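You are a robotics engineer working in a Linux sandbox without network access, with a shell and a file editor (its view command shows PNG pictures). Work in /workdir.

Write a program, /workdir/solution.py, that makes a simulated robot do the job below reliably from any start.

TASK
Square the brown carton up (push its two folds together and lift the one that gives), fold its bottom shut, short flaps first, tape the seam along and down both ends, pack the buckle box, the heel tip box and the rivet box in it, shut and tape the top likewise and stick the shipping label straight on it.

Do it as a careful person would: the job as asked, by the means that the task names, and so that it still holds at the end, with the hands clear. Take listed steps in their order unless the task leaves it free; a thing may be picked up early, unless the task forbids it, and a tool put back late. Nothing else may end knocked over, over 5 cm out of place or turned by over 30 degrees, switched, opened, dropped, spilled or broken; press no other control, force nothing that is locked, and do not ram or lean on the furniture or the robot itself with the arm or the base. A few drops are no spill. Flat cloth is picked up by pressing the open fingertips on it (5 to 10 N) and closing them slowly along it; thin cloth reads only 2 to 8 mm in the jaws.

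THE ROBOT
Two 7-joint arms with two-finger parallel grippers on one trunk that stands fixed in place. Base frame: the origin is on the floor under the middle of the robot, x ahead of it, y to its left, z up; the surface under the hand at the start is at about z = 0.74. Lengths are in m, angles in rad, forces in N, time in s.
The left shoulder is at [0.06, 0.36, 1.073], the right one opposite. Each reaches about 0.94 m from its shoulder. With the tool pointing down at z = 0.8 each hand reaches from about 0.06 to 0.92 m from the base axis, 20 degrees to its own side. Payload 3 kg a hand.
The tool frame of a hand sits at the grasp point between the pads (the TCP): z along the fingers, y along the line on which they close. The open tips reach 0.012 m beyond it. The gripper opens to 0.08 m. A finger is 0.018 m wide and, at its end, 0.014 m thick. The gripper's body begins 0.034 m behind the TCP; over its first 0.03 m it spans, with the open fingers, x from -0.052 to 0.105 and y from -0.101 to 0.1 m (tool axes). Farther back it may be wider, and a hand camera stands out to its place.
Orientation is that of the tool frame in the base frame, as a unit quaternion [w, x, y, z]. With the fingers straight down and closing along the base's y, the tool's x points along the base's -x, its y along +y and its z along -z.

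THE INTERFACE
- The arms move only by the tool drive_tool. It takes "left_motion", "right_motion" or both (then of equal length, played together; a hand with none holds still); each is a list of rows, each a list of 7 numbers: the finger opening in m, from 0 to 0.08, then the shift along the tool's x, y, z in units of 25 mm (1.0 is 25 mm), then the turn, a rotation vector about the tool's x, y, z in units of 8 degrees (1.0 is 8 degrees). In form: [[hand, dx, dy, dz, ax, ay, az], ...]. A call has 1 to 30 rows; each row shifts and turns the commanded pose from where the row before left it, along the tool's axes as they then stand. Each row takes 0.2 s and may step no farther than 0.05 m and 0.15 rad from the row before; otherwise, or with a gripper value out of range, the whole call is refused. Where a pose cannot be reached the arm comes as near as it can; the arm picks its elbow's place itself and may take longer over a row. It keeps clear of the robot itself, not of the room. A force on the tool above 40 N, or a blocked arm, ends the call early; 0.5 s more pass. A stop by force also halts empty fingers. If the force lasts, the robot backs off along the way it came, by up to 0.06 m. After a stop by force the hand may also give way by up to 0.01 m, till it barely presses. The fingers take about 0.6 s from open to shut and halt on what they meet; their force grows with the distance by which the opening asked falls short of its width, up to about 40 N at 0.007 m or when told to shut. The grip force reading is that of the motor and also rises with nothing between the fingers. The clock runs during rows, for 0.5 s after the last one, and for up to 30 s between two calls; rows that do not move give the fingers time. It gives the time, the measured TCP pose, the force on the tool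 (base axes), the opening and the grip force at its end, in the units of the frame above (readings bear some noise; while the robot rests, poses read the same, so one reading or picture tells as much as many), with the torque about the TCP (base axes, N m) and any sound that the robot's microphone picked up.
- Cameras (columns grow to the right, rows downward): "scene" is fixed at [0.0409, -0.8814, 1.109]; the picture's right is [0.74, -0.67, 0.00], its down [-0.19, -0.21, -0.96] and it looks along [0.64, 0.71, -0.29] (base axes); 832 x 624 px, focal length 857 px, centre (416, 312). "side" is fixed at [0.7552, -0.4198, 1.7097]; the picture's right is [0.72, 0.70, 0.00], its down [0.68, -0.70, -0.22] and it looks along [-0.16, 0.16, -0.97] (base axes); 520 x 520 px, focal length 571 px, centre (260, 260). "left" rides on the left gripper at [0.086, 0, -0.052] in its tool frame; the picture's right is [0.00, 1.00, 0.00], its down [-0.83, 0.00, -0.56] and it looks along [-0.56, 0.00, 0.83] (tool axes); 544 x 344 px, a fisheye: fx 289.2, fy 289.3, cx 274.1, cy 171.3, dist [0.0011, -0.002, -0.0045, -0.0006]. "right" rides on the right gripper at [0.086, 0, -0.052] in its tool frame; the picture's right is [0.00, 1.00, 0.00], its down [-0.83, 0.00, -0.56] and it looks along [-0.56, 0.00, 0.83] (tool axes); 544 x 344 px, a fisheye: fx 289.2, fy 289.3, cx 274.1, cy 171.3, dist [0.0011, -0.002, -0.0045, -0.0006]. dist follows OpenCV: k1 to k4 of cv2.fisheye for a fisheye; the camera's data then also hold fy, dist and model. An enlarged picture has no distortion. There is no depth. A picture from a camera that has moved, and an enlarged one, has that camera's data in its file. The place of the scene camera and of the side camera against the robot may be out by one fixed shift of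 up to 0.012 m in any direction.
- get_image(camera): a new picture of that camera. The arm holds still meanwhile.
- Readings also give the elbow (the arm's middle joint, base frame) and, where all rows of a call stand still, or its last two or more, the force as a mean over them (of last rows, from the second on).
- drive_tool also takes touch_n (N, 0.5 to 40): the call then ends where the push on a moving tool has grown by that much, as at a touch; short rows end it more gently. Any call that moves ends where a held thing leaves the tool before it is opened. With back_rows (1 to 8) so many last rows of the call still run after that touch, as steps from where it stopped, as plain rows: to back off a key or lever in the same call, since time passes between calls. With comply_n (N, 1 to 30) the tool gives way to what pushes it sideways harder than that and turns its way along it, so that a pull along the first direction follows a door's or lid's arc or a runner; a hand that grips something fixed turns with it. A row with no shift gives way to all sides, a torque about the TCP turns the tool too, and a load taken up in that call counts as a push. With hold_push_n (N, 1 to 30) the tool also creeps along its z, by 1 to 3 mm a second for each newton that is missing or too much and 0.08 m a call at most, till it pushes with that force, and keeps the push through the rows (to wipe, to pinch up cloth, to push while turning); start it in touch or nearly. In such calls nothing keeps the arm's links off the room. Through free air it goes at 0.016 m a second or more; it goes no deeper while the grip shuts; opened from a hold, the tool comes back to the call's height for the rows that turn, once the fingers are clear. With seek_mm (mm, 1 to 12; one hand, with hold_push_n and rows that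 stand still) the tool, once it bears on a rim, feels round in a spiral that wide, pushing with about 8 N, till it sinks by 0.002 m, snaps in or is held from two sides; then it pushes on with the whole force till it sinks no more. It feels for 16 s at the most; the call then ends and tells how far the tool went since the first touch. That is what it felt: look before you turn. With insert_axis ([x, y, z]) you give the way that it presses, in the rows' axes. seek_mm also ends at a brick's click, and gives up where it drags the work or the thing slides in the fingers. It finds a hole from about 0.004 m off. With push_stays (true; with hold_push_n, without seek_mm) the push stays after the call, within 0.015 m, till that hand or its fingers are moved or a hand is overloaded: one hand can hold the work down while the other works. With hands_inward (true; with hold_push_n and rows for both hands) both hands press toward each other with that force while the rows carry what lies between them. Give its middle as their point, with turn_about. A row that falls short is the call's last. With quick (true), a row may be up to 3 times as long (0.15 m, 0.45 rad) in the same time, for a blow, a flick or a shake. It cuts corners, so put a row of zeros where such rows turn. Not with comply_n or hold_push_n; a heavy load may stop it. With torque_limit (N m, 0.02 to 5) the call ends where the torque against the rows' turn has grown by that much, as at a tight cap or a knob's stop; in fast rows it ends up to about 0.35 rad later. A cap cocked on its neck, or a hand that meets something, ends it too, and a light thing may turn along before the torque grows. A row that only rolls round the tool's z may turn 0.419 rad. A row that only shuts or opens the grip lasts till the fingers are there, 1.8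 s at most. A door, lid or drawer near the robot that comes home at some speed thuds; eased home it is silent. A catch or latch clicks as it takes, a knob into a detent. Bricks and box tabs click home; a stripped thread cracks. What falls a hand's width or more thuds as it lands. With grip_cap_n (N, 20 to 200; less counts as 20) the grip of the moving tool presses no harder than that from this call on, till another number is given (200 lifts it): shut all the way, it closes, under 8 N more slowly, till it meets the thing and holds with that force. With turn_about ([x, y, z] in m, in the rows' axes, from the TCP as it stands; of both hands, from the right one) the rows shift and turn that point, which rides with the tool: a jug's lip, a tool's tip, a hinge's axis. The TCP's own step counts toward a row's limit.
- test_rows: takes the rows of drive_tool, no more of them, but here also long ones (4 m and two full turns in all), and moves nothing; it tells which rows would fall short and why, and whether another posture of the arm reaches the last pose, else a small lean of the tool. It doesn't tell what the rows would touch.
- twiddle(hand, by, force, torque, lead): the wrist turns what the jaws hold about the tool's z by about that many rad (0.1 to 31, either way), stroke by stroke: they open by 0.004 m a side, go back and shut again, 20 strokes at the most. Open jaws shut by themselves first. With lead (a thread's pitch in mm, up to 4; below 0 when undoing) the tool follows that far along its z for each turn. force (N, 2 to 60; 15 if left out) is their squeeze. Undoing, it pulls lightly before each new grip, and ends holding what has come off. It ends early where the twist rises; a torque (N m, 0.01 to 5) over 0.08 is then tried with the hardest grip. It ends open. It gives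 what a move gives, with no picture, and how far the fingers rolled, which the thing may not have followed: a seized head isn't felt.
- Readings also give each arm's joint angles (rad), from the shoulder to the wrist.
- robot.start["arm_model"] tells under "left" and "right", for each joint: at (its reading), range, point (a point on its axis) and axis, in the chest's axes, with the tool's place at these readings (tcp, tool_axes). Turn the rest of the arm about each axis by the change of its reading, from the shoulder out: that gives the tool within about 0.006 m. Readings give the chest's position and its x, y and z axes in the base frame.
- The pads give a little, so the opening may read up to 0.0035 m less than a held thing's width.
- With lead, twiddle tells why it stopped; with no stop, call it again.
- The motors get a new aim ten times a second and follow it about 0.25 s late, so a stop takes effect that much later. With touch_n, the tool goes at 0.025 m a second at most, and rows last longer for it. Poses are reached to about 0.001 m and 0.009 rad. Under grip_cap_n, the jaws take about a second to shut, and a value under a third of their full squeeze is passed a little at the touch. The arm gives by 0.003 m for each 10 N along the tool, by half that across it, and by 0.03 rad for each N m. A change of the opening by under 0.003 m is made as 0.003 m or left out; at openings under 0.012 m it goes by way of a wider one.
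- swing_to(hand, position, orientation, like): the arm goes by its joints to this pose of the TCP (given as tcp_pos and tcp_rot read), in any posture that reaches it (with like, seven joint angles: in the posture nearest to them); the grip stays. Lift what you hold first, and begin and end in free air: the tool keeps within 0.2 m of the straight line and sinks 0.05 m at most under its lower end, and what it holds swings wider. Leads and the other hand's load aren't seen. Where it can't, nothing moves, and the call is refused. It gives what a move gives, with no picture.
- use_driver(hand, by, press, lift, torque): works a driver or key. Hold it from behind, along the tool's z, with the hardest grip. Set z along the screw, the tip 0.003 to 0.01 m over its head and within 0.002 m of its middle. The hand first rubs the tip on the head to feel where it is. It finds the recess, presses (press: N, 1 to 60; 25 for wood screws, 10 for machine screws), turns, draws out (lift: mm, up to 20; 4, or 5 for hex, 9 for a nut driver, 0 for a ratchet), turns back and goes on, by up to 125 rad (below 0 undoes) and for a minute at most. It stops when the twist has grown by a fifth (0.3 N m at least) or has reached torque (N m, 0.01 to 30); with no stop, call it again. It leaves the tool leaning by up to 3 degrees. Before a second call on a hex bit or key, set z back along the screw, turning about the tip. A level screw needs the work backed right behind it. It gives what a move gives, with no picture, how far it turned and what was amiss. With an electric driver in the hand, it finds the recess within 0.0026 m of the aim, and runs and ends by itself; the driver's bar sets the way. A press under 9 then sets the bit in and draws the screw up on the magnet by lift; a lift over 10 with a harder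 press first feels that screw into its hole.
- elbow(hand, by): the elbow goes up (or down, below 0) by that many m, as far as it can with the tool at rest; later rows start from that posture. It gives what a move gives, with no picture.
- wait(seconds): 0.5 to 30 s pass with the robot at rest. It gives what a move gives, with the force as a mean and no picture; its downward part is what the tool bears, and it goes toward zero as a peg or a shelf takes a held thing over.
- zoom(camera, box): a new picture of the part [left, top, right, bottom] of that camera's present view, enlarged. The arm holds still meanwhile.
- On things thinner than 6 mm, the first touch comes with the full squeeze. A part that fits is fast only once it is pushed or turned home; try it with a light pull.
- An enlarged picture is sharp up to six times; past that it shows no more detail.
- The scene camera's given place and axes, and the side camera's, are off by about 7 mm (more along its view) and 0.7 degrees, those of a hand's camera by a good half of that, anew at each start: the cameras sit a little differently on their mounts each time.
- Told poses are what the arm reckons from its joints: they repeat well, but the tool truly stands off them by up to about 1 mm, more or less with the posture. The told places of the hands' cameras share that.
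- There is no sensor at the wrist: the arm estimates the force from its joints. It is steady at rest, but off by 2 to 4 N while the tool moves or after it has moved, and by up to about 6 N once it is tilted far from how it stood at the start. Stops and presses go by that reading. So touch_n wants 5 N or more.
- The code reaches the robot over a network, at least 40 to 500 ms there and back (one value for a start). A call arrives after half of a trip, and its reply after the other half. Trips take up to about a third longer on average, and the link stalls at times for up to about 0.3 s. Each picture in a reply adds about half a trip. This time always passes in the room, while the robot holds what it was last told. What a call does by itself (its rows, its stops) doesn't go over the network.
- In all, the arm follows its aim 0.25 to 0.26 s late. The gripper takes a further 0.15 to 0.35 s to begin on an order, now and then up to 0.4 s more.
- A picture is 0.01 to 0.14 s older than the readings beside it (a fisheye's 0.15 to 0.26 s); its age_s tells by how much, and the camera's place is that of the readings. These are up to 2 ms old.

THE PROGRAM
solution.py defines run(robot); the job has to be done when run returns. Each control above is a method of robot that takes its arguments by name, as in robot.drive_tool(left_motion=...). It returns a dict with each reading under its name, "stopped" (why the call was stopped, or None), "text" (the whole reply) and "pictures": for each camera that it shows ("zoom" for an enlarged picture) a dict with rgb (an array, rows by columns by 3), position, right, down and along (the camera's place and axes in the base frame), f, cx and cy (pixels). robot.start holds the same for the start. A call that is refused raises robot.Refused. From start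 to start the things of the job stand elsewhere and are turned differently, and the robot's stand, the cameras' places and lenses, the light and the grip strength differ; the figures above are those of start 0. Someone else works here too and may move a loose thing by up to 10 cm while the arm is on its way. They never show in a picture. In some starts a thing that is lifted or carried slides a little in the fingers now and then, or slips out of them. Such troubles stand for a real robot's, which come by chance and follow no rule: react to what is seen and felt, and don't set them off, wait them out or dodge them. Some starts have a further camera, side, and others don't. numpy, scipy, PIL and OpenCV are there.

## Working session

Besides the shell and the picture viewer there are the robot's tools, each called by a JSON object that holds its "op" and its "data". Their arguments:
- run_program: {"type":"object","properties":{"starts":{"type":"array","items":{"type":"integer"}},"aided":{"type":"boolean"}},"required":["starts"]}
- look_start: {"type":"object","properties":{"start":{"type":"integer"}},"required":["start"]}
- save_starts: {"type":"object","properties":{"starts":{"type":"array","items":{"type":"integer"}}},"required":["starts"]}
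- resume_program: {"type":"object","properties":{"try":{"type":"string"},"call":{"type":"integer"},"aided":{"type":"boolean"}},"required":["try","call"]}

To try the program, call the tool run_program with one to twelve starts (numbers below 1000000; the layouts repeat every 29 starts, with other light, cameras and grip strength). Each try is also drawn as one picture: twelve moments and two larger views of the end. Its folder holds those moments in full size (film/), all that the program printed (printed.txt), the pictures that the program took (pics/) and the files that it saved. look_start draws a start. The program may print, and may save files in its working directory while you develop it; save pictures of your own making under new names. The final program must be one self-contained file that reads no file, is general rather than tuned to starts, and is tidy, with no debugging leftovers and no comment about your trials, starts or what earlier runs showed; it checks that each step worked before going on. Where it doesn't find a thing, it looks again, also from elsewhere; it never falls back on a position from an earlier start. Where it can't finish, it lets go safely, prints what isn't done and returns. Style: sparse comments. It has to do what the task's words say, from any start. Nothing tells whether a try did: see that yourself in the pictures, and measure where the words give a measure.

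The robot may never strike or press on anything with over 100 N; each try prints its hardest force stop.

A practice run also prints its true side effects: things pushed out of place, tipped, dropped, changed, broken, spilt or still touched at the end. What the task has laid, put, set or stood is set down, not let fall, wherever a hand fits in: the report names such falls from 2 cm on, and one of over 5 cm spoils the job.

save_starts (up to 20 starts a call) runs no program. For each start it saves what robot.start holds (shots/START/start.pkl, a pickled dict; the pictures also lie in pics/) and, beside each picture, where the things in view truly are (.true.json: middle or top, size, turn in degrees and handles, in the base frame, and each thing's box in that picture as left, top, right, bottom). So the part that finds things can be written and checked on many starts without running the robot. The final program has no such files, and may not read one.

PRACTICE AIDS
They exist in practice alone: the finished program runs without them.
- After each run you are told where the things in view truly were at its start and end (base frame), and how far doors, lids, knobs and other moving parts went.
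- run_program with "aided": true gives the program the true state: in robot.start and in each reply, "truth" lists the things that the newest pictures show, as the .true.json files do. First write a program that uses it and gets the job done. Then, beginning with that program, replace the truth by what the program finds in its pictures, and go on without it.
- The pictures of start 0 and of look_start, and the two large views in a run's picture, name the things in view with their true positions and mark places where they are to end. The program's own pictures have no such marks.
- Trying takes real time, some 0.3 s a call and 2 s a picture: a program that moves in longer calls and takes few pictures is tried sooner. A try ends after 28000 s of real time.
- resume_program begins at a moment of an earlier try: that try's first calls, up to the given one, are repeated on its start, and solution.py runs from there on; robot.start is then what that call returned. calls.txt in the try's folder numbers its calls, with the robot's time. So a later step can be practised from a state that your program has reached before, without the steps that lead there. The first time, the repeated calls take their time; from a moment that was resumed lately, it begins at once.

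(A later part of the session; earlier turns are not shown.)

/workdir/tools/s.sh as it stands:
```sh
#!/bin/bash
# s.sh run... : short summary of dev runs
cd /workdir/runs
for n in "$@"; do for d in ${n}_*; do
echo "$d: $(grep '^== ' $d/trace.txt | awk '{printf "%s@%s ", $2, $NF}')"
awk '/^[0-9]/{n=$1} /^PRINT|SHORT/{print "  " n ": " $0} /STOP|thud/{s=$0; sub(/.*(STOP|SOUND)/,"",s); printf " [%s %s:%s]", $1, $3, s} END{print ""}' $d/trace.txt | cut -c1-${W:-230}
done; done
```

{"op": "run_program", "data": {"starts": [17,18,19,20,22,23,25,26,27,28], "aided": true}}

```text
start 17: the program ran to its end; ended at 803 s after 418 calls; force stops 0; side effects: none; picture: runs/075_start17/film.png
truly, at the start (base frame, m): brown carton middle [0.601, -0.119, 0.742], turned -70.0 degrees; buckle box middle [0.641, 0.25, 0.766], turned -12.0 degrees; brown carton inside top [0.561, -0.133, 0.818], turned -70.0 degrees; heel tip box middle [0.623, 0.164, 0.767], turned -12.0 degrees; rivet box middle [0.606, 0.082, 0.764], turned -12.0 degrees; shipping label middle [0.773, 0.079, 0.815], turned -87.0 degrees; order board middle [0.614, 0.169, 0.744], turned -102.0 degrees; brown carton back bottom flap middle [0.571, -0.289, 0.751], turned to 0.0 degrees (shut 90.0, open 0.0); brown carton front bottom flap middle [0.52, -0.149, 0.742], turned to 0.0 degrees (shut 90.0, open 0.0); brown carton left bottom flap middle [0.513, -0.119, 0.748], turned to 0.0 degrees (shut 90.0, open 0.0); brown carton right bottom flap middle [0.585, -0.316, 0.744], turned to -0.0 degrees (shut 90.0, open 0.0); brown carton back wall middle [0.652, -0.26, 0.751], turned to 178.0 degrees (shut 90.0, open 0.0); brown carton left wall middle [0.59, -0.091, 0.748], turned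 to 2.0 degrees (shut 90.0, open 0.0); label feeder middle [0.811, 0.081, 0.777], turned -87.0 degrees; brown carton back top flap middle [0.733, -0.231, 0.751], turned to 0.0 degrees (shut 90.0, open 0.0); brown carton left top flap middle [0.668, -0.063, 0.748], turned to 0.0 degrees (shut 90.0, open 0.0)
truly, at the end (base frame, m): brown carton middle [0.597, -0.246, 0.79], turned -167.0 degrees; buckle box middle [0.579, -0.17, 0.761], turned -77.0 degrees; brown carton inside top [0.58, -0.171, 0.748], turned -167.0 degrees; heel tip box middle [0.633, -0.159, 0.766], turned -77.0 degrees; rivet box middle [0.528, -0.182, 0.763], turned -78.0 degrees; shipping label middle [0.571, -0.133, 0.84], turned -78.0 degrees; red tape gun middle [0.66, -0.519, 0.769], turned 6.0 degrees; order board middle [0.614, 0.169, 0.744], turned -102.0 degrees
truly, parts that move: brown carton back bottom flap turns from 90 (shut) to 0 (open) degrees: 0 at the start, -2.1 to 90.3 on the way, 90 at the end; brown carton front bottom flap turns from 90 (shut) to 0 (open) degrees: 0 at the start, -0.6 to 90.3 on the way, 90 at the end; brown carton left bottom flap turns from 90 (shut) to 0 (open) degrees: 0 at the start, 0 to 107.2 on the way, 89.7 at the end; brown carton right bottom flap turns from 90 (shut) to 0 (open) degrees: -0 at the start, -0 to 113.6 on the way, 89.7 at the end; brown carton back wall turns from 90 (shut) to 0 (open) degrees: 178 at the start, 45.2 to 178 on the way, 90.4 at the end; brown carton left wall turns from 90 (shut) to 0 (open) degrees: 2 at the start, 2 to 134.8 on the way, 89.6 at the end; brown carton back top flap turns from 90 (shut) to 0 (open) degrees: 0 at the start, -0.3 to 90.3 on the way, 90.3 at the end; brown carton left top flap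 turns from 90 (shut) to 0 (open) degrees: 0 at the start, -3.2 to 112 on the way, 90 at the end

start 18: the program ran to its end; ended at 976 s after 453 calls; force stops 0; side effects: none; picture: runs/075_start18/film.png
truly, at the start (base frame, m): brown carton middle [0.51, -0.24, 0.742], turned -58.0 degrees; buckle box middle [0.471, 0.044, 0.766], turned 161.0 degrees; brown carton inside top [0.474, -0.263, 0.818], turned -58.0 degrees; heel tip box middle [0.499, 0.127, 0.767], turned 161.0 degrees; rivet box middle [0.526, 0.207, 0.764], turned 161.0 degrees; shipping label middle [0.689, 0.058, 0.815], turned -94.0 degrees; order board middle [0.508, 0.121, 0.744], turned 71.0 degrees; brown carton front bottom flap middle [0.437, -0.286, 0.742], turned to 0.0 degrees (shut 90.0, open 0.0); brown carton left bottom flap middle [0.424, -0.259, 0.748], turned to 0.0 degrees (shut 90.0, open 0.0); brown carton back bottom flap middle [0.517, -0.413, 0.751], turned to 0.0 degrees (shut 90.0, open 0.0); label feeder middle [0.726, 0.056, 0.777], turned -94.0 degrees; brown carton right bottom flap middle [0.537, -0.436, 0.744], turned to -0.0 degrees (shut 90.0, open 0.0); brown carton left wall middle [0.494, -0.215, 0.748], turned to 2.0 degrees (shut 90.0, open 0.0); brown carton back wall middle [0.59, -0.367, 0.751], turned to 178.0 degrees (shut 90.0, open 0.0); brown carton left top flap middle [0.563, -0.171, 0.748], turned to 0.0 degrees (shut 90.0, open 0.0); brown carton right wall middle [0.606, -0.392, 0.744], turned to 2.0 degrees (shut 90.0, open 0.0)
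truly, at the end (base frame, m): brown carton middle [0.599, -0.247, 0.79], turned -167.0 degrees; brown carton inside top [0.581, -0.172, 0.748], turned -167.0 degrees; rivet box middle [0.53, -0.185, 0.763], turned 102.0 degrees; shipping label middle [0.606, -0.131, 0.84], turned -77.0 degrees; red tape gun middle [0.563, -0.616, 0.769], turned -10.0 degrees; folded blue t-shirt middle [0.704, 0.538, 0.777], turned -89.0 degrees; order board middle [0.508, 0.121, 0.744], turned 71.0 degrees; folded blue t-shirt middle [0.711, 0.541, 0.757], turned -91.0 degrees; shirt board middle [0.69, 0.54, 0.744], turned -90.0 degrees
truly, parts that move: brown carton front bottom flap turns from 90 (shut) to 0 (open) degrees: 0 at the start, -0.8 to 90.3 on the way, 90 at the end; brown carton left bottom flap turns from 90 (shut) to 0 (open) degrees: 0 at the start, 0 to 108.5 on the way, 89.7 at the end; brown carton back bottom flap turns from 90 (shut) to 0 (open) degrees: 0 at the start, -2.1 to 90.3 on the way, 90 at the end; brown carton right bottom flap turns from 90 (shut) to 0 (open) degrees: -0 at the start, -0 to 113.6 on the way, 89.7 at the end; brown carton left wall turns from 90 (shut) to 0 (open) degrees: 2 at the start, 2 to 134.8 on the way, 89.7 at the end; brown carton back wall turns from 90 (shut) to 0 (open) degrees: 178 at the start, 45.2 to 178 on the way, 90.3 at the end; brown carton left top flap turns from 90 (shut) to 0 (open) degrees: 0 at the start, -3.9 to 111.2 on the way, 90 at the end; brown carton right wall turns from 90 (shut) to 0 (open) degrees: 2 at the start, 2 to 134.8 on the way, 89.7 at the end
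Trying again: a held thing slipped out

start 19: the program ran to its end; ended at 834 s after 407 calls; force stops 0; side effects: none; picture: runs/075_start19/film.png
truly, at the start (base frame, m): brown carton middle [0.687, -0.181, 0.742], turned -80.0 degrees; buckle box middle [0.593, 0.065, 0.766], turned 163.0 degrees; brown carton inside top [0.646, -0.189, 0.818], turned -80.0 degrees; heel tip box middle [0.618, 0.149, 0.767], turned 163.0 degrees; rivet box middle [0.642, 0.229, 0.764], turned 163.0 degrees; shipping label middle [0.796, 0.044, 0.815], turned -85.0 degrees; brown carton back bottom flap middle [0.628, -0.344, 0.751], turned to 0.0 degrees (shut 90.0, open 0.0); brown carton right bottom flap middle [0.637, -0.373, 0.744], turned to -0.0 degrees (shut 90.0, open 0.0); brown carton front bottom flap middle [0.602, -0.196, 0.742], turned to 0.0 degrees (shut 90.0, open 0.0); brown carton left bottom flap middle [0.601, -0.166, 0.748], turned to 0.0 degrees (shut 90.0, open 0.0); brown carton back wall middle [0.713, -0.329, 0.751], turned to 178.0 degrees (shut 90.0, open 0.0); brown carton right wall middle [0.718, -0.359, 0.744], turned to 2.0 degrees (shut 90.0, open 0.0); order board middle [0.627, 0.143, 0.744], turned 73.0 degrees; brown carton left wall middle [0.682, -0.152, 0.748], turned to 2.0 degrees (shut 90.0, open 0.0); brown carton back top flap middle [0.798, -0.315, 0.751], turned to 0.0 degrees (shut 90.0, open 0.0); brown carton right top flap middle [0.799, -0.345, 0.744], turned to -0.0 degrees (shut 90.0, open 0.0)
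truly, at the end (base frame, m): brown carton middle [0.596, -0.244, 0.79], turned -167.0 degrees; buckle box middle [0.579, -0.172, 0.761], turned 104.0 degrees; brown carton inside top [0.579, -0.17, 0.748], turned -167.0 degrees; heel tip box middle [0.634, -0.159, 0.766], turned 103.0 degrees; rivet box middle [0.525, -0.185, 0.763], turned 104.0 degrees; shipping label middle [0.576, -0.133, 0.84], turned -76.0 degrees; red tape gun middle [0.669, -0.577, 0.769], turned 14.0 degrees; order board middle [0.627, 0.144, 0.744], turned 73.0 degrees
truly, parts that move: brown carton back bottom flap turns from 90 (shut) to 0 (open) degrees: 0 at the start, -2 to 90.3 on the way, 90 at the end; brown carton right bottom flap turns from 90 (shut) to 0 (open) degrees: -0 at the start, -0 to 110.2 on the way, 89.7 at the end; brown carton front bottom flap turns from 90 (shut) to 0 (open) degrees: 0 at the start, -0.4 to 90.3 on the way, 90 at the end; brown carton left bottom flap turns from 90 (shut) to 0 (open) degrees: 0 at the start, 0 to 108.5 on the way, 89.7 at the end; brown carton back wall turns from 90 (shut) to 0 (open) degrees: 178 at the start, 45.8 to 178 on the way, 90.3 at the end; brown carton right wall turns from 90 (shut) to 0 (open) degrees: 2 at the start, 2 to 134.2 on the way, 89.7 at the end; brown carton left wall turns from 90 (shut) to 0 (open) degrees: 2 at the start, 2 to 134.2 on the way, 89.7 at the end; brown carton back top flap turns from 90 (shut) to 0 (open) degrees: 0 at the start, -0.4 to 90.3 on the way, 90.3 at the end

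start 20: the program ran to its end; ended at 308 s after 141 calls; force stops 0; side effects: none; picture: runs/075_start20/film.png
truly, at the start (base frame, m): brown carton middle [0.561, -0.236, 0.742], turned -82.0 degrees; buckle box middle [0.596, 0.008, 0.766], turned -130.0 degrees; brown carton inside top [0.519, -0.242, 0.818], turned -82.0 degrees; heel tip box middle [0.529, 0.065, 0.767], turned -130.0 degrees; rivet box middle [0.465, 0.119, 0.764], turned -130.0 degrees; shipping label middle [0.731, -0.106, 0.815], turned -104.0 degrees; brown carton back bottom flap middle [0.495, -0.396, 0.751], turned to 0.0 degrees (shut 90.0, open 0.0); brown carton front bottom flap middle [0.475, -0.248, 0.742], turned to 0.0 degrees (shut 90.0, open 0.0); brown carton left bottom flap middle [0.475, -0.217, 0.748], turned to 0.0 degrees (shut 90.0, open 0.0); brown carton back wall middle [0.581, -0.385, 0.751], turned to 178.0 degrees (shut 90.0, open 0.0); brown carton left wall middle [0.557, -0.206, 0.748], turned to 2.0 degrees (shut 90.0, open 0.0); brown carton right bottom flap middle [0.503, -0.426, 0.744], turned to -0.0 degrees (shut 90.0, open 0.0); order board middle [0.538, 0.07, 0.744], turned 140.0 degrees; brown carton right wall middle [0.585, -0.415, 0.744], turned to 2.0 degrees (shut 90.0, open 0.0); brown carton back top flap middle [0.666, -0.374, 0.751], turned to 0.0 degrees (shut 90.0, open 0.0); brown carton front top flap middle [0.647, -0.225, 0.742], turned to 0.0 degrees (shut 90.0, open 0.0)
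truly, at the end (base frame, m): brown carton middle [0.582, -0.377, 0.864], turned 2.0 degrees; buckle box middle [0.596, 0.008, 0.766], turned -130.0 degrees; brown carton inside top [0.579, -0.3, 0.906], turned 2.0 degrees; heel tip box middle [0.529, 0.065, 0.767], turned -130.0 degrees; rivet box middle [0.465, 0.119, 0.764], turned -130.0 degrees; shipping label middle [0.731, -0.106, 0.815], turned -104.0 degrees; brown carton back bottom flap middle [0.578, -0.247, 0.942], turned to 39.3 degrees (shut 90.0, open 0.0); brown carton front bottom flap middle [0.581, -0.349, 0.938], turned to 47.0 degrees (shut 90.0, open 0.0); brown carton left bottom flap middle [0.511, -0.303, 0.91], turned to 87.3 degrees (shut 90.0, open 0.0); brown carton back wall middle [0.577, -0.223, 0.864], turned to 90.8 degrees (shut 90.0, open 0.0); brown carton right bottom flap middle [0.648, -0.297, 0.91], turned to 86.7 degrees (shut 90.0, open 0.0); brown carton left wall middle [0.473, -0.304, 0.864], turned to 89.2 degrees (shut 90.0, open 0.0); brown carton back top flap middle [0.577, -0.224, 0.778], turned to 0.9 degrees (shut 90.0, open 0.0); brown carton front top flap middle [0.582, -0.376, 0.778], turned to 1.1 degrees (shut 90.0, open 0.0); brown carton left top flap middle [0.473, -0.304, 0.782], turned to 0.0 degrees (shut 90.0, open 0.0); label feeder middle [0.768, -0.115, 0.777], turned -104.0 degrees
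truly, parts that move: brown carton back bottom flap turns from 90 (shut) to 0 (open) degrees: 0 at the start, -2 to 71.4 on the way, 39.3 at the end; brown carton front bottom flap turns from 90 (shut) to 0 (open) degrees: 0 at the start, -0.4 to 85.1 on the way, 47 at the end; brown carton left bottom flap turns from 90 (shut) to 0 (open) degrees: 0 at the start, 0 to 109.5 on the way, 87.3 at the end; brown carton back wall turns from 90 (shut) to 0 (open) degrees: 178 at the start, 45.1 to 178 on the way, 90.8 at the end; brown carton left wall turns from 90 (shut) to 0 (open) degrees: 2 at the start, 2 to 134.9 on the way, 89.2 at the end; brown carton right bottom flap turns from 90 (shut) to 0 (open) degrees: -0 at the start, -0 to 113.3 on the way, 86.7 at the end; brown carton right wall turns from 90 (shut) to 0 (open) degrees: 2 at the start, 2 to 134.9 on the way, 89.2 at the end; brown carton back top flap turns from 90 (shut) to 0 (open) degrees: 0 at the start, 0 to 1.9 on the way, 0.9 at the end
Trying again: an arm fell short
Trying again: an arm fell short
Trying again: an arm fell short
Trying again: an arm fell short
Trying again: an arm fell short
Trying again: an arm fell short
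FAILED 4 tape_shut: Trouble('the tape would not stick') at tape_shut:1577

start 22: the program ran to its end; ended at 1077 s after 564 calls; force stops 1, the hardest at 40 N; side effects: none; picture: runs/075_start22/film.png
truly, at the start (base frame, m): brown carton middle [0.661, -0.242, 0.742], turned -101.0 degrees; buckle box middle [0.626, -0.022, 0.766], turned -168.0 degrees; brown carton inside top [0.619, -0.235, 0.818], turned -101.0 degrees; heel tip box middle [0.608, 0.064, 0.767], turned -168.0 degrees; rivet box middle [0.591, 0.146, 0.764], turned -168.0 degrees; shipping label middle [0.809, 0.053, 0.815], turned -80.0 degrees; order board middle [0.618, 0.063, 0.744], turned 102.0 degrees; brown carton left bottom flap middle [0.585, -0.198, 0.748], turned to 0.0 degrees (shut 90.0, open 0.0); brown carton front bottom flap middle [0.576, -0.226, 0.742], turned to 0.0 degrees (shut 90.0, open 0.0); brown carton back bottom flap middle [0.548, -0.374, 0.751], turned to 0.0 degrees (shut 90.0, open 0.0); label feeder middle [0.847, 0.059, 0.777], turned -80.0 degrees; brown carton right bottom flap middle [0.546, -0.404, 0.744], turned to -0.0 degrees (shut 90.0, open 0.0); brown carton left wall middle [0.666, -0.213, 0.748], turned to 2.0 degrees (shut 90.0, open 0.0); brown carton back wall middle [0.633, -0.39, 0.751], turned to 178.0 degrees (shut 90.0, open 0.0); brown carton right wall middle [0.627, -0.419, 0.744], turned to 2.0 degrees (shut 90.0, open 0.0); brown carton left top flap middle [0.747, -0.228, 0.748], turned to 0.0 degrees (shut 90.0, open 0.0)
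truly, at the end (base frame, m): brown carton middle [0.598, -0.246, 0.79], turned -167.0 degrees; buckle box middle [0.579, -0.171, 0.761], turned 102.0 degrees; brown carton inside top [0.581, -0.171, 0.748], turned -167.0 degrees; heel tip box middle [0.634, -0.158, 0.766], turned 103.0 degrees; shipping label middle [0.572, -0.135, 0.84], turned -77.0 degrees; red tape gun middle [0.663, -0.607, 0.769], turned -17.0 degrees
truly, parts that move: brown carton left bottom flap turns from 90 (shut) to 0 (open) degrees: 0 at the start, 0 to 109.2 on the way, 89.7 at the end; brown carton front bottom flap turns from 90 (shut) to 0 (open) degrees: 0 at the start, -0.8 to 90.3 on the way, 90 at the end; brown carton back bottom flap turns from 90 (shut) to 0 (open) degrees: 0 at the start, -2 to 90.3 on the way, 90 at the end; brown carton right bottom flap turns from 90 (shut) to 0 (open) degrees: -0 at the start, -0 to 112.1 on the way, 89.7 at the end; brown carton left wall turns from 90 (shut) to 0 (open) degrees: 2 at the start, 2 to 134.5 on the way, 89.6 at the end; brown carton back wall turns from 90 (shut) to 0 (open) degrees: 178 at the start, 45.5 to 178 on the way, 90.4 at the end; brown carton right wall turns from 90 (shut) to 0 (open) degrees: 2 at the start, 2 to 134.5 on the way, 89.6 at the end; brown carton left top flap turns from 90 (shut) to 0 (open) degrees: 0 at the start, -3.9 to 109.2 on the way, 90 at the end
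Trying again: a held thing slipped out
Trying again: an arm was blocked
Trying again: a held thing slipped out

start 23: the program ran to its end; ended at 1080 s after 449 calls; force stops 0; side effects: none; picture: runs/075_start23/film.png
truly, at the start (base frame, m): brown carton middle [0.541, -0.257, 0.742], turned -86.0 degrees; buckle box middle [0.583, 0.007, 0.766], turned -68.0 degrees; brown carton inside top [0.499, -0.26, 0.818], turned -86.0 degrees; heel tip box middle [0.501, -0.026, 0.767], turned -68.0 degrees; rivet box middle [0.424, -0.059, 0.764], turned -68.0 degrees; shipping label middle [0.686, -0.011, 0.815], turned -89.0 degrees; brown carton back bottom flap middle [0.466, -0.413, 0.751], turned to 0.0 degrees (shut 90.0, open 0.0); brown carton right bottom flap middle [0.473, -0.443, 0.744], turned to -0.0 degrees (shut 90.0, open 0.0); brown carton back wall middle [0.552, -0.406, 0.751], turned to 178.0 degrees (shut 90.0, open 0.0); order board middle [0.5, -0.016, 0.744], turned -158.0 degrees; label feeder middle [0.723, -0.01, 0.777], turned -89.0 degrees; brown carton back top flap middle [0.639, -0.4, 0.751], turned to 0.0 degrees (shut 90.0, open 0.0); brown carton front bottom flap middle [0.455, -0.264, 0.742], turned to 0.0 degrees (shut 90.0, open 0.0); brown carton left bottom flap middle [0.456, -0.233, 0.748], turned to 0.0 degrees (shut 90.0, open 0.0); red tape gun middle [0.559, -0.651, 0.769], turned 14.0 degrees; brown carton left wall middle [0.538, -0.227, 0.748], turned to 2.0 degrees (shut 90.0, open 0.0)
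truly, at the end (base frame, m): brown carton middle [0.594, -0.274, 0.79], turned -169.0 degrees; buckle box middle [0.584, -0.197, 0.761], turned 101.0 degrees; brown carton inside top [0.58, -0.199, 0.748], turned -169.0 degrees; heel tip box middle [0.633, -0.189, 0.766], turned 101.0 degrees; rivet box middle [0.523, -0.206, 0.763], turned 100.0 degrees; shipping label middle [0.607, -0.159, 0.84], turned -80.0 degrees; red tape gun middle [0.56, -0.653, 0.769], turned 13.0 degrees; folded blue t-shirt middle [0.704, 0.488, 0.777], turned -89.0 degrees; folded blue t-shirt middle [0.711, 0.491, 0.757], turned -91.0 degrees; shirt board middle [0.69, 0.49, 0.744], turned -90.0 degrees
truly, parts that move: brown carton back bottom flap turns from 90 (shut) to 0 (open) degrees: 0 at the start, -2 to 90.3 on the way, 90 at the end; brown carton right bottom flap turns from 90 (shut) to 0 (open) degrees: -0 at the start, -0 to 110.4 on the way, 89.7 at the end; brown carton back wall turns from 90 (shut) to 0 (open) degrees: 178 at the start, 45.7 to 178 on the way, 90.4 at the end; brown carton back top flap turns from 90 (shut) to 0 (open) degrees: 0 at the start, 0 to 90.3 on the way, 90.3 at the end; brown carton front bottom flap turns from 90 (shut) to 0 (open) degrees: 0 at the start, -0.7 to 90.3 on the way, 90 at the end; brown carton left bottom flap turns from 90 (shut) to 0 (open) degrees: 0 at the start, 0 to 111.5 on the way, 89.7 at the end; brown carton left wall turns from 90 (shut) to 0 (open) degrees: 2 at the start, 2 to 134.3 on the way, 89.6 at the end; brown carton left top flap turns from 90 (shut) to 0 (open) degrees: 0 at the start, -3.9 to 109.1 on the way, 90 at the end

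start 25: the program ran to its end; ended at 870 s after 413 calls; force stops 0; side effects: none; picture: runs/075_start25/film.png
truly, at the start (base frame, m): brown carton middle [0.56, -0.177, 0.742], turned -57.0 degrees; buckle box middle [0.45, 0.11, 0.766], turned 97.0 degrees; brown carton inside top [0.525, -0.2, 0.818], turned -57.0 degrees; heel tip box middle [0.537, 0.121, 0.767], turned 97.0 degrees; rivet box middle [0.62, 0.131, 0.764], turned 97.0 degrees; shipping label middle [0.726, 0.076, 0.815], turned -77.0 degrees; brown carton back bottom flap middle [0.569, -0.35, 0.751], turned to 0.0 degrees (shut 90.0, open 0.0); brown carton front bottom flap middle [0.488, -0.224, 0.742], turned to 0.0 degrees (shut 90.0, open 0.0); brown carton left bottom flap middle [0.475, -0.197, 0.748], turned to 0.0 degrees (shut 90.0, open 0.0); brown carton right bottom flap middle [0.588, -0.373, 0.744], turned to -0.0 degrees (shut 90.0, open 0.0); order board middle [0.535, 0.11, 0.744], turned 7.0 degrees; brown carton back wall middle [0.641, -0.303, 0.751], turned to 178.0 degrees (shut 90.0, open 0.0); brown carton left wall middle [0.544, -0.152, 0.748], turned to 2.0 degrees (shut 90.0, open 0.0); red tape gun middle [0.602, -0.536, 0.769], turned -18.0 degrees; brown carton back top flap middle [0.714, -0.256, 0.751], turned to 0.0 degrees (shut 90.0, open 0.0); label feeder middle [0.763, 0.085, 0.777], turned -77.0 degrees
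truly, at the end (base frame, m): brown carton middle [0.597, -0.246, 0.79], turned -167.0 degrees; buckle box middle [0.582, -0.17, 0.761], turned 102.0 degrees; brown carton inside top [0.58, -0.171, 0.748], turned -167.0 degrees; heel tip box middle [0.635, -0.158, 0.766], turned 103.0 degrees; rivet box middle [0.524, -0.185, 0.763], turned 103.0 degrees; shipping label middle [0.572, -0.132, 0.84], turned -78.0 degrees; red tape gun middle [0.604, -0.534, 0.769], turned -18.0 degrees; order board middle [0.535, 0.11, 0.744], turned 7.0 degrees
truly, parts that move: brown carton back bottom flap turns from 90 (shut) to 0 (open) degrees: 0 at the start, -2.1 to 90.3 on the way, 90 at the end; brown carton front bottom flap turns from 90 (shut) to 0 (open) degrees: 0 at the start, -0.2 to 90.3 on the way, 90 at the end; brown carton left bottom flap turns from 90 (shut) to 0 (open) degrees: 0 at the start, 0 to 109.1 on the way, 89.7 at the end; brown carton right bottom flap turns from 90 (shut) to 0 (open) degrees: -0 at the start, -0 to 111.6 on the way, 89.7 at the end; brown carton back wall turns from 90 (shut) to 0 (open) degrees: 178 at the start, 45.6 to 178 on the way, 90.3 at the end; brown carton left wall turns from 90 (shut) to 0 (open) degrees: 2 at the start, 2 to 134.4 on the way, 89.8 at the end; brown carton back top flap turns from 90 (shut) to 0 (open) degrees: 0 at the start, 0 to 90.3 on the way, 90.3 at the end; brown carton left top flap turns from 90 (shut) to 0 (open) degrees: 0 at the start, -2.9 to 114 on the way, 90 at the end

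start 26: the program ran to its end; ended at 831 s after 404 calls; force stops 0; side effects: none; picture: runs/075_start26/film.png
truly, at the start (base frame, m): buckle box middle [0.521, -0.022, 0.766], turned 132.0 degrees; brown carton inside top [0.703, -0.289, 0.818], turned 179.0 degrees; heel tip box middle [0.587, 0.037, 0.767], turned 132.0 degrees; rivet box middle [0.649, 0.092, 0.764], turned 132.0 degrees; shipping label middle [0.782, -0.06, 0.815], turned -90.0 degrees; order board middle [0.591, 0.027, 0.744], turned 42.0 degrees; brown carton back wall middle [0.552, -0.327, 0.751], turned to 178.0 degrees (shut 90.0, open 0.0); brown carton right wall middle [0.522, -0.326, 0.744], turned to 2.0 degrees (shut 90.0, open 0.0); brown carton back bottom flap middle [0.554, -0.241, 0.751], turned to 0.0 degrees (shut 90.0, open 0.0); brown carton back top flap middle [0.55, -0.413, 0.751], turned to 0.0 degrees (shut 90.0, open 0.0); brown carton right bottom flap middle [0.524, -0.244, 0.744], turned to -0.0 degrees (shut 90.0, open 0.0); brown carton right top flap middle [0.52, -0.409, 0.744], turned to -0.0 degrees (shut 90.0, open 0.0); brown carton front bottom flap middle [0.704, -0.244, 0.742], turned to 0.0 degrees (shut 90.0, open 0.0); brown carton left wall middle [0.732, -0.331, 0.748], turned to 2.0 degrees (shut 90.0, open 0.0); brown carton front top flap middle [0.7, -0.417, 0.742], turned to 0.0 degrees (shut 90.0, open 0.0); brown carton left bottom flap middle [0.734, -0.249, 0.748], turned to 0.0 degrees (shut 90.0, open 0.0)
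truly, at the end (base frame, m): brown carton middle [0.591, -0.32, 0.79], turned -174.0 degrees; buckle box middle [0.581, -0.243, 0.761], turned -85.0 degrees; brown carton inside top [0.583, -0.244, 0.748], turned -174.0 degrees; heel tip box middle [0.636, -0.238, 0.766], turned -84.0 degrees; rivet box middle [0.525, -0.25, 0.763], turned -84.0 degrees; shipping label middle [0.575, -0.206, 0.84], turned -84.0 degrees; red tape gun middle [0.666, -0.684, 0.769], turned 0.0 degrees
truly, parts that move: brown carton back wall turns from 90 (shut) to 0 (open) degrees: 178 at the start, 45.3 to 178 on the way, 90.4 at the end; brown carton right wall turns from 90 (shut) to 0 (open) degrees: 2 at the start, 2 to 134.7 on the way, 89.6 at the end; brown carton back bottom flap turns from 90 (shut) to 0 (open) degrees: 0 at the start, -2 to 90.3 on the way, 90 at the end; brown carton back top flap turns from 90 (shut) to 0 (open) degrees: 0 at the start, -0.3 to 90.3 on the way, 90.3 at the end; brown carton right bottom flap turns from 90 (shut) to 0 (open) degrees: -0 at the start, -0 to 109.5 on the way, 89.7 at the end; brown carton right top flap turns from 90 (shut) to 0 (open) degrees: -0 at the start, -2.3 to 111.1 on the way, 90 at the end; brown carton front bottom flap turns from 90 (shut) to 0 (open) degrees: 0 at the start, -0.8 to 90.3 on the way, 90 at the end; brown carton left wall turns from 90 (shut) to 0 (open) degrees: 2 at the start, 2 to 134.7 on the way, 89.6 at the end

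start 27: the program ran to its end; ended at 934 s after 413 calls; force stops 0; side effects: none; picture: runs/075_start27/film.png
truly, at the start (base frame, m): brown carton middle [0.669, -0.262, 0.742], turned -83.0 degrees; buckle box middle [0.624, -0.056, 0.766], turned -161.0 degrees; brown carton inside top [0.627, -0.267, 0.818], turned -83.0 degrees; heel tip box middle [0.596, 0.027, 0.767], turned -161.0 degrees; rivet box middle [0.568, 0.107, 0.764], turned -161.0 degrees; shipping label middle [0.785, 0.032, 0.815], turned -115.0 degrees; order board middle [0.606, 0.028, 0.744], turned 109.0 degrees; brown carton left bottom flap middle [0.583, -0.243, 0.748], turned to 0.0 degrees (shut 90.0, open 0.0); brown carton front bottom flap middle [0.583, -0.273, 0.742], turned to 0.0 degrees (shut 90.0, open 0.0); brown carton back bottom flap middle [0.602, -0.422, 0.751], turned to 0.0 degrees (shut 90.0, open 0.0); brown carton right bottom flap middle [0.61, -0.451, 0.744], turned to -0.0 degrees (shut 90.0, open 0.0); label feeder middle [0.82, 0.016, 0.777], turned -115.0 degrees; brown carton left wall middle [0.665, -0.232, 0.748], turned to 2.0 degrees (shut 90.0, open 0.0); brown carton back wall middle [0.688, -0.411, 0.751], turned to 178.0 degrees (shut 90.0, open 0.0); brown carton right wall middle [0.692, -0.441, 0.744], turned to 2.0 degrees (shut 90.0, open 0.0); brown carton left top flap middle [0.747, -0.222, 0.748], turned to 0.0 degrees (shut 90.0, open 0.0)
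truly, at the end (base frame, m): brown carton middle [0.595, -0.288, 0.79], turned -171.0 degrees; buckle box middle [0.581, -0.212, 0.761], turned 99.0 degrees; brown carton inside top [0.583, -0.212, 0.748], turned -171.0 degrees; heel tip box middle [0.636, -0.204, 0.766], turned 99.0 degrees; rivet box middle [0.525, -0.221, 0.763], turned 99.0 degrees; shipping label middle [0.575, -0.173, 0.84], turned -81.0 degrees; red tape gun middle [0.654, -0.613, 0.769], turned 2.0 degrees
truly, parts that move: brown carton left bottom flap turns from 90 (shut) to 0 (open) degrees: 0 at the start, 0 to 111.8 on the way, 89.7 at the end; brown carton front bottom flap turns from 90 (shut) to 0 (open) degrees: 0 at the start, -0.3 to 90.3 on the way, 90 at the end; brown carton back bottom flap turns from 90 (shut) to 0 (open) degrees: 0 at the start, -2 to 90.3 on the way, 90 at the end; brown carton right bottom flap turns from 90 (shut) to 0 (open) degrees: -0 at the start, -0 to 110.7 on the way, 89.7 at the end; brown carton left wall turns from 90 (shut) to 0 (open) degrees: 2 at the start, 2 to 134.2 on the way, 89.5 at the end; brown carton back wall turns from 90 (shut) to 0 (open) degrees: 178 at the start, 45.8 to 178 on the way, 90.5 at the end; brown carton right wall turns from 90 (shut) to 0 (open) degrees: 2 at the start, 2 to 134.2 on the way, 89.5 at the end; brown carton left top flap turns from 90 (shut) to 0 (open) degrees: 0 at the start, -3.5 to 107.4 on the way, 90 at the end

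start 28: the program ran to its end; ended at 909 s after 417 calls; force stops 0; side effects: none; picture: runs/075_start28/film.png
truly, at the start (base frame, m): brown carton middle [0.601, -0.193, 0.742], turned -91.0 degrees; buckle box middle [0.594, 0.083, 0.766], turned -141.0 degrees; brown carton inside top [0.559, -0.192, 0.818], turned -91.0 degrees; heel tip box middle [0.539, 0.152, 0.767], turned -141.0 degrees; rivet box middle [0.487, 0.218, 0.764], turned -141.0 degrees; shipping label middle [0.726, -0.022, 0.815], turned -83.0 degrees; order board middle [0.549, 0.156, 0.744], turned 129.0 degrees; brown carton back wall middle [0.598, -0.343, 0.751], turned to 178.0 degrees (shut 90.0, open 0.0); brown carton back top flap middle [0.684, -0.345, 0.751], turned to 0.0 degrees (shut 90.0, open 0.0); brown carton right wall middle [0.597, -0.373, 0.744], turned to 2.0 degrees (shut 90.0, open 0.0); brown carton right top flap middle [0.68, -0.375, 0.744], turned to -0.0 degrees (shut 90.0, open 0.0); brown carton front top flap middle [0.688, -0.195, 0.742], turned to 0.0 degrees (shut 90.0, open 0.0); brown carton left wall middle [0.602, -0.163, 0.748], turned to 2.0 degrees (shut 90.0, open 0.0); brown carton left top flap middle [0.684, -0.165, 0.748], turned to 0.0 degrees (shut 90.0, open 0.0); brown carton back bottom flap middle [0.512, -0.341, 0.751], turned to 0.0 degrees (shut 90.0, open 0.0); brown carton right bottom flap middle [0.515, -0.371, 0.744], turned to -0.0 degrees (shut 90.0, open 0.0)
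truly, at the end (base frame, m): brown carton middle [0.591, -0.277, 0.79], turned -170.0 degrees; buckle box middle [0.581, -0.199, 0.761], turned 101.0 degrees; brown carton inside top [0.577, -0.201, 0.748], turned -170.0 degrees; heel tip box middle [0.631, -0.189, 0.766], turned 100.0 degrees; rivet box middle [0.524, -0.209, 0.763], turned 100.0 degrees; shipping label middle [0.57, -0.163, 0.84], turned -80.0 degrees; red tape gun middle [0.603, -0.569, 0.769], turned -2.0 degrees; order board middle [0.549, 0.156, 0.744], turned 129.0 degrees
truly, parts that move: brown carton back wall turns from 90 (shut) to 0 (open) degrees: 178 at the start, 45.4 to 178 on the way, 90.4 at the end; brown carton back top flap turns from 90 (shut) to 0 (open) degrees: 0 at the start, -0.5 to 90.3 on the way, 90.3 at the end; brown carton right wall turns from 90 (shut) to 0 (open) degrees: 2 at the start, 2 to 134.6 on the way, 89.6 at the end; brown carton right top flap turns from 90 (shut) to 0 (open) degrees: -0 at the start, -2.5 to 111.8 on the way, 90 at the end; brown carton front top flap turns from 90 (shut) to 0 (open) degrees: 0 at the start, -0.4 to 90.3 on the way, 90.2 at the end; brown carton left wall turns from 90 (shut) to 0 (open) degrees: 2 at the start, 2 to 134.6 on the way, 89.6 at the end; brown carton left top flap turns from 90 (shut) to 0 (open) degrees: 0 at the start, -2.9 to 113.2 on the way, 90 at the end; brown carton back bottom flap turns from 90 (shut) to 0 (open) degrees: 0 at the start, -2 to 90.3 on the way, 90 at the end
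```

```bash
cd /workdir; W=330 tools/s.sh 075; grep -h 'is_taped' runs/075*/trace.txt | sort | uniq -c
```

```text
075_start17: 0@0 1@6 2@54 3@76 4@116 5@179 6@202 7@277 8@320 9@385 10@408 end@418 
  39:    SHORT left h: row 1[[0.398, 0.621, 0.363, 1.433, -0.229, 1.131, -1.206]]
  202:    SHORT left h: row 1[[-1.115, 0.182, 1.895, 2.016, -0.14, 1.091, -0.386]]
 [223 put_in:1622: heard: thud]  228:    SHORT left h: row 1[[-0.386, 0.206, 1.169, 2.061, -0.183, 0.909, -0.349]]
 [246 put_in:1622: heard: thud]  251:    SHORT left h: row 1[[-0.435, 0.244, 1.227, 2.053, -0.229, 0.925, -0.318]]
 [269 put_in:1622: heard: thud]  274:    SHORT left h: row 1[[-0.335, 0.19, 1.114, 2.059, -0.161, 0.911, -0.365]]
  299:    SHORT left h: row 1[[-0.211, 0.314, 0.972, 1.925, -0.26, 0.956, -0.353]]
  300:    SHORT right : row 1[[0.459, -0.209, -0.36, 2.381, 0.035, 0.916, -1.138]]
  320:    SHORT left h: row 1[[0.054, 0.237, 0.672, 1.92, -0.11, 0.946, -0.456]]

075_start18: 0@0 1@6 2@37 3@60 4@101 5@168 6@190 7@264 8@305 9@419 10@443 end@453 
  60:    SHORT right : row 1[[0.52, -0.536, -0.412, 2.428, -0.127, 1.166, -1.018]]
  101:    SHORT left h: row 1[[-0.344, 0.297, 1.147, 1.792, -0.246, 1.141, -0.356]]
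 [211 put_in:1622: heard: thud] [233 put_in:1622: heard: thud] [257 put_in:1622: heard: thud]  286:    SHORT left h: row 1[[-1.52, -0.333, 2.126, 1.911, 0.403, 0.997, -0.784]]
 [322 straighten:833: row 7 (right hand): the held thing left the tool; the commanded pose i]  322: PRINT Trying again: a held thing slipped out
 [341 fetch_gun:1099: row 19 (right hand): the force on the tool changed by as much as was a]  443:    SHORT left h: row 1[[0.061, 0.251, 0.672, 1.901, -0.129, 0.955, -0.44]]

075_start19: 0@0 1@6 2@38 3@60 4@100 5@166 6@188 7@263 8@305 9@373 10@397 end@407 
  23:    SHORT left h: row 1[[0.463, 0.66, 0.325, 1.361, -0.22, 1.154, -1.197]]
  192:    SHORT left h: row 1[[-0.351, 0.284, 1.175, 2.009, -0.272, 0.946, -0.271]]
 [210 put_in:1622: heard: thud]  215:    SHORT left h: row 1[[0.009, 0.159, 0.775, 2.021, -0.082, 0.913, -0.4]]
 [233 put_in:1622: heard: thud] [255 put_in:1622: heard: thud]  260:    SHORT left h: row 1[[-0.354, 0.276, 1.175, 2.018, -0.26, 0.934, -0.278]]
  285:    SHORT left h: row 1[[-0.049, 0.26, 0.791, 1.923, -0.166, 0.949, -0.408]]
  286:    SHORT right : row 1[[0.649, -0.243, -0.538, 2.393, -0.038, 0.906, -1.079]]
  397:    SHORT left h: row 1[[0.204, 0.22, 0.511, 1.911, -0.072, 0.949, -0.482]]

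075_start20: 0@0 1@6 2@38 3@60 4@100 end@141 
  23:    SHORT left h: row 1[[0.613, 0.749, 0.291, 1.203, -0.206, 1.216, -1.103]]
  104:    SHORT left h: row 10 (row 10: the arm is stretched; short by 0.015 m and 0.122 rad)[[0.855, 1.107, 0.332, 0.433, -0.29, 1.611, 0.916]]
  105: PRINT Trying again: an arm fell short
  112:    SHORT left h: row 9 (row 9: the arm is stretched; short by 0.009 m and 0.07 rad)[[0.883, 1.082, 0.223, 0.461, -0.194, 1.593, 0.836]]
  112: PRINT Trying again: an arm fell short
  114:    SHORT left h: row 2 (row 2: the arm is stretched; short by 0.011 m and 0.0 rad)[[0.887, 1.084, 0.222, 0.433, -0.192, 1.62, 0.834]]
  118:    SHORT left h: row 9 (row 9: the arm is stretched; short by 0.009 m and 0.07 rad)[[0.892, 1.077, 0.194, 0.473, -0.171, 1.585, 0.831]]
  118: PRINT Trying again: an arm fell short
  120:    SHORT left h: row 2 (row 2: the arm is stretched; short by 0.011 m and 0.0 rad)[[0.892, 1.063, 0.194, 0.475, -0.168, 1.595, 0.831]]
  124:    SHORT left h: row 9 (row 9: the arm is stretched; short by 0.009 m and 0.07 rad)[[0.892, 1.1, 0.218, 0.435, -0.194, 1.602, 0.834]]
  124: PRINT Trying again: an arm fell short
  126:    SHORT left h: row 2 (row 2: the arm is stretched; short by 0.011 m and 0.0 rad)[[0.892, 1.058, 0.19, 0.485, -0.166, 1.592, 0.831]]
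  130:    SHORT left h: row 9 (row 9: the arm is stretched; short by 0.009 m and 0.07 rad)[[0.895, 1.068, 0.176, 0.489, -0.148, 1.574, 0.827]]
  130: PRINT Trying again: an arm fell short
  132:    SHORT left h: row 2 (row 2: the arm is stretched; short by 0.011 m and 0.0 rad)[[0.901, 1.086, 0.173, 0.429, -0.147, 1.616, 0.822]]
  136:    SHORT left h: row 9 (row 9: the arm is stretched; short by 0.008 m and 0.07 rad)[[0.902, 1.086, 0.164, 0.456, -0.143, 1.59, 0.824]]
  136: PRINT Trying again: an arm fell short
  138:    SHORT left h: row 2 (row 2: the arm is stretched; short by 0.011 m and 0.0 rad)[[0.902, 1.068, 0.164, 0.463, -0.141, 1.6, 0.824]]
  139: PRINT FAILED 4 tape_shut: Trouble('the tape would not stick') at tape_shut:1577

075_start22: 0@0 1@6 2@54 3@76 4@116 5@183 6@205 7@281 8@322 9@531 10@554 end@564 
  39:    SHORT left h: row 1[[0.675, 0.876, 0.199, 0.963, -0.148, 1.314, -1.119]]
 [226 put_in:1622: heard: thud]  231:    SHORT left h: row 1[[-1.583, -0.396, 2.328, 1.765, 0.384, 1.033, -0.609]]
 [249 put_in:1622: heard: thud]  254:    SHORT left h: row 1[[-1.738, -0.347, 2.52, 1.777, 0.283, 0.995, -0.543]]
 [272 put_in:1622: heard: thud]  277:    SHORT left h: row 1[[-1.672, -0.365, 2.44, 1.775, 0.326, 1.009, -0.571]]
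  278:    SHORT right : row 1[[0.305, -0.361, -0.41, 2.51, -0.052, 0.937, -1.272]]
  293:    SHORT left h: row 1[[-1.679, -0.363, 2.449, 1.778, 0.325, 1.0, -0.569]]
 [338 straighten:833: heard: thud]  338: PRINT Trying again: a held thing slipped out
 [362 drag_gun:1073: row 6 (right hand): the force on the tool changed by as much as was as] [367 drag_gun:1078: row 23 (right hand):  40 N ; the commanded pose is now the measured on]  367: PRINT Trying again: an arm was blocked
 [393 fetch_gun:1097: row 19 (right hand): the held thing left the tool; the commanded pose ]  393: PRINT Trying again: a held thing slipped out
 [455 fetch_gun:1099: row 19 (right hand): the force on the tool changed by as much as was a]  470:    SHORT left h: row 1[[0.014, 0.239, 0.716, 1.929, -0.127, 0.942, -0.445]]

075_start23: 0@0 1@6 2@55 3@77 4@117 5@185 6@207 7@306 8@346 9@416 10@439 end@449 
  39:    SHORT left h: row 1[[0.712, 0.853, 0.185, 0.995, -0.105, 1.276, -0.887]]
  207:    SHORT left h: row 1[[0.415, 0.286, 0.545, 1.621, -0.122, 1.176, -0.244]]
 [222 pick:1022: row 6 (right hand): the force on the tool changed by as much as was as] [236 put_in:1622: heard: thud] [260 put_in:1622: heard: thud] [299 put_in:1622: heard: thud]
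075_start25: 0@0 1@6 2@53 3@75 4@116 5@180 6@203 7@276 8@317 9@380 10@403 end@413 
  116:    SHORT left h: row 1[[-0.258, 0.264, 1.04, 1.784, -0.197, 1.134, -0.389]]
  178:    SHORT left h: row 8 (row 8: the arm would meet the other arm; short by 0.005 m and 0.017 rad)[[-0.087, -0.091, 1.019, 2.016, 0.063, 1.031, 0.108]]
  203:    SHORT left h: row 1[[-0.97, 0.241, 1.798, 2.002, -0.215, 1.112, -0.311]]
 [224 put_in:1622: heard: thud] [246 put_in:1622: heard: thud] [268 put_in:1622: heard: thud]  273:    SHORT right : row 1[[0.581, -0.431, -0.476, 2.562, -0.126, 0.922, -1.009]]
  298:    SHORT left h: row 1[[-1.573, -0.319, 2.182, 1.906, 0.379, 0.998, -0.775]]
  403:    SHORT left h: row 1[[-1.644, -0.3, 2.26, 1.901, 0.342, 0.99, -0.756]]

075_start26: 0@0 1@6 2@46 3@68 4@108 5@173 6@194 7@267 8@307 9@372 10@394 end@404 
  31:    SHORT left h: row 1[[0.597, 0.895, 0.401, 0.969, -0.29, 1.306, -0.859]]
  194:    SHORT left h: row 1[[0.19, 0.372, 0.819, 1.59, -0.258, 1.197, -0.178]]
  198:    SHORT left h: row 1[[0.389, 0.466, 0.609, 1.614, -0.267, 1.047, -0.164]]
 [216 put_in:1622: heard: thud] [238 put_in:1622: heard: thud] [260 put_in:1622: heard: thud]
075_start27: 0@0 1@6 2@54 3@76 4@116 5@183 6@204 7@278 8@318 9@380 10@403 end@413 
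  39:    SHORT left h: row 1[[0.696, 0.878, 0.209, 0.956, -0.124, 1.288, -0.888]]
  204:    SHORT left h: row 1[[0.169, 0.368, 0.85, 1.602, -0.262, 1.201, -0.168]]
  208:    SHORT left h: row 1[[0.398, 0.452, 0.602, 1.628, -0.257, 1.042, -0.164]]
 [226 put_in:1622: heard: thud] [248 put_in:1622: heard: thud]  253:    SHORT right : row 1[[0.209, -0.368, -0.428, 2.51, -0.059, 0.955, -1.381]]
 [271 put_in:1622: heard: thud]
075_start28: 0@0 1@6 2@37 3@59 4@121 5@187 6@208 7@280 8@322 9@384 10@407 end@417 
  81:    SHORT left h: row 1[[-0.115, 0.298, 0.944, 1.726, -0.215, 1.143, -0.347]]
  121:    SHORT left h: row 1[[0.461, 0.202, 0.291, 1.717, -0.01, 1.138, -0.475]]
 [229 put_in:1622: heard: thud] [251 put_in:1622: heard: thud] [273 put_in:1622: heard: thud]  302:    SHORT left h: row 1[[-2.157, -0.251, 2.864, 1.847, 0.143, 0.967, -0.578]]
  303:    SHORT right : row 1[[0.386, -0.223, -0.347, 2.393, 0.03, 0.923, -1.197]]
  407:    SHORT left h: row 1[[-1.887, -0.291, 2.567, 1.833, 0.243, 0.988, -0.639]]

     18    is_taped -> True
      1 164 360s is_taped:1557 drive L(0.383 -0.101 1.127) F(-2 -0 0) w79.4 R(0.771 -0.253 1.135) F(1 0 1) w80.0 C(0.601 -0.247 0.864) y13 t90 w90 B:90,90,90,90 T:0,-0,,
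      1 166 382s is_taped:1557 drive L(0.386 -0.104 1.127) F(-0 -1 -1) w80.0 R(0.768 -0.266 1.135) F(-2 0 -0) w80.0 C(0.599 -0.254 0.864) y12 t90 w90 B:90,90,90,90 T:0,0,,
      1 171 372s is_taped:1557 drive L(0.392 -0.156 1.127) F(2 -0 1) w79.6 R(0.773 -0.355 1.142) F(2 -1 1) w80.0 C(0.594 -0.324 0.864) y7 t90 w90 B:90,90,90,90 T:0,-0,,
      1 177 358s is_taped:1557 drive L(0.385 -0.100 1.127) F(1 2 1) w79.9 R(0.769 -0.261 1.134) F(-1 0 2) w79.9 C(0.599 -0.252 0.864) y12 t90 w90 B:90,90,90,90 T:0,,1,1
      1 178 387s is_taped:1557 drive L(0.390 -0.105 1.127) F(1 0 -2) w79.7 R(0.773 -0.258 1.133) F(0 -0 -1) w79.9 C(0.603 -0.251 0.864) y13 t90 w90 B:90,90,90,90 T:0,,,1
      1 181 364s is_taped:1557 drive L(0.383 -0.102 1.127) F(-0 -0 1) w80.2 R(0.769 -0.258 1.135) F(-1 -1 -0) w80.2 C(0.598 -0.252 0.864) y12 t90 w90 B:90,90,90,90 T:-0,0,,
      1 181 424s is_taped:1557 drive L(0.390 -0.138 1.128) F(1 -1 -0) w79.5 R(0.773 -0.314 1.138) F(2 -2 1) w79.9 C(0.599 -0.296 0.864) y10 t90 w90 B:90,90,90,90 T:0,0,,
      1 183 453s is_taped:1557 drive L(0.387 -0.127 1.128) F(-1 1 -1) w80.1 R(0.771 -0.303 1.137) F(-2 -0 2) w80.1 C(0.595 -0.284 0.864) y10 t90 w90 B:90,90,90,90 T:0,,1,1
      1 185 416s is_taped:1557 drive L(0.387 -0.126 1.128) F(-1 1 -3) w79.7 R(0.772 -0.301 1.136) F(0 0 2) w79.9 C(0.597 -0.285 0.864) y10 t90 w90 B:90,90,90,90 T:0,0,,
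      1 370 773s is_taped:1557 drive L(0.393 -0.149 1.054) F(2 -1 -0) w80.0 R(0.779 -0.356 1.068) F(-0 -0 -1) w80.0 C(0.592 -0.321 0.790) y-174 t90 w90 B:90,90,, T:90,90,90,90
      1 371 768s is_taped:1557 drive L(0.381 -0.098 1.052) F(-1 -0 0) w80.0 R(0.789 -0.256 1.070) F(1 -1 2) w80.0 C(0.599 -0.244 0.790) y-167 t90 w90 B:,90,,90 T:90,90,90,90
      1 378 807s is_taped:1557 drive L(0.383 -0.098 1.052) F(2 2 -2) w79.9 R(0.790 -0.257 1.068) F(-0 -0 -1) w79.9 C(0.599 -0.245 0.790) y-168 t90 w90 B:,90,,90 T:90,90,90,90
      1 378 864s is_taped:1557 drive L(0.389 -0.128 1.054) F(0 -1 0) w79.9 R(0.786 -0.314 1.067) F(2 -0 0) w79.9 C(0.597 -0.288 0.790) y-171 t90 w90 B:90,90,, T:90,90,90,90
      1 382 838s is_taped:1557 drive L(0.382 -0.121 1.053) F(-0 0 -2) w79.7 R(0.783 -0.296 1.067) F(2 -0 0) w79.9 C(0.594 -0.277 0.790) y-170 t90 w90 B:90,90,, T:90,90,90,90
      1 383 744s is_taped:1557 drive L(0.383 -0.096 1.054) F(1 2 0) w79.9 R(0.789 -0.259 1.069) F(-0 2 2) w79.9 C(0.600 -0.245 0.790) y-168 t90 w90 B:90,90,, T:90,90,90,90
      1 414 1005s is_taped:1557 drive L(0.384 -0.119 1.054) F(-0 1 -0) w80.1 R(0.783 -0.294 1.068) F(-1 0 1) w80.1 C(0.595 -0.274 0.790) y-170 t90 w90 B:,90,, T:90,90,90,90
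      1 417 908s is_taped:1557 drive L(0.383 -0.101 1.054) F(-2 -2 -1) w79.7 R(0.792 -0.257 1.068) F(0 1 -1) w80.0 C(0.600 -0.247 0.790) y-167 t90 w90 B:90,90,, T:90,90,90,90
      1 529 1016s is_taped:1557 drive L(0.381 -0.099 1.052) F(2 0 0) w79.8 R(0.790 -0.254 1.069) F(-0 -2 -1) w80.2 C(0.599 -0.246 0.790) y-167 t90 w90 B:,90,,90 T:90,90,90,90
```

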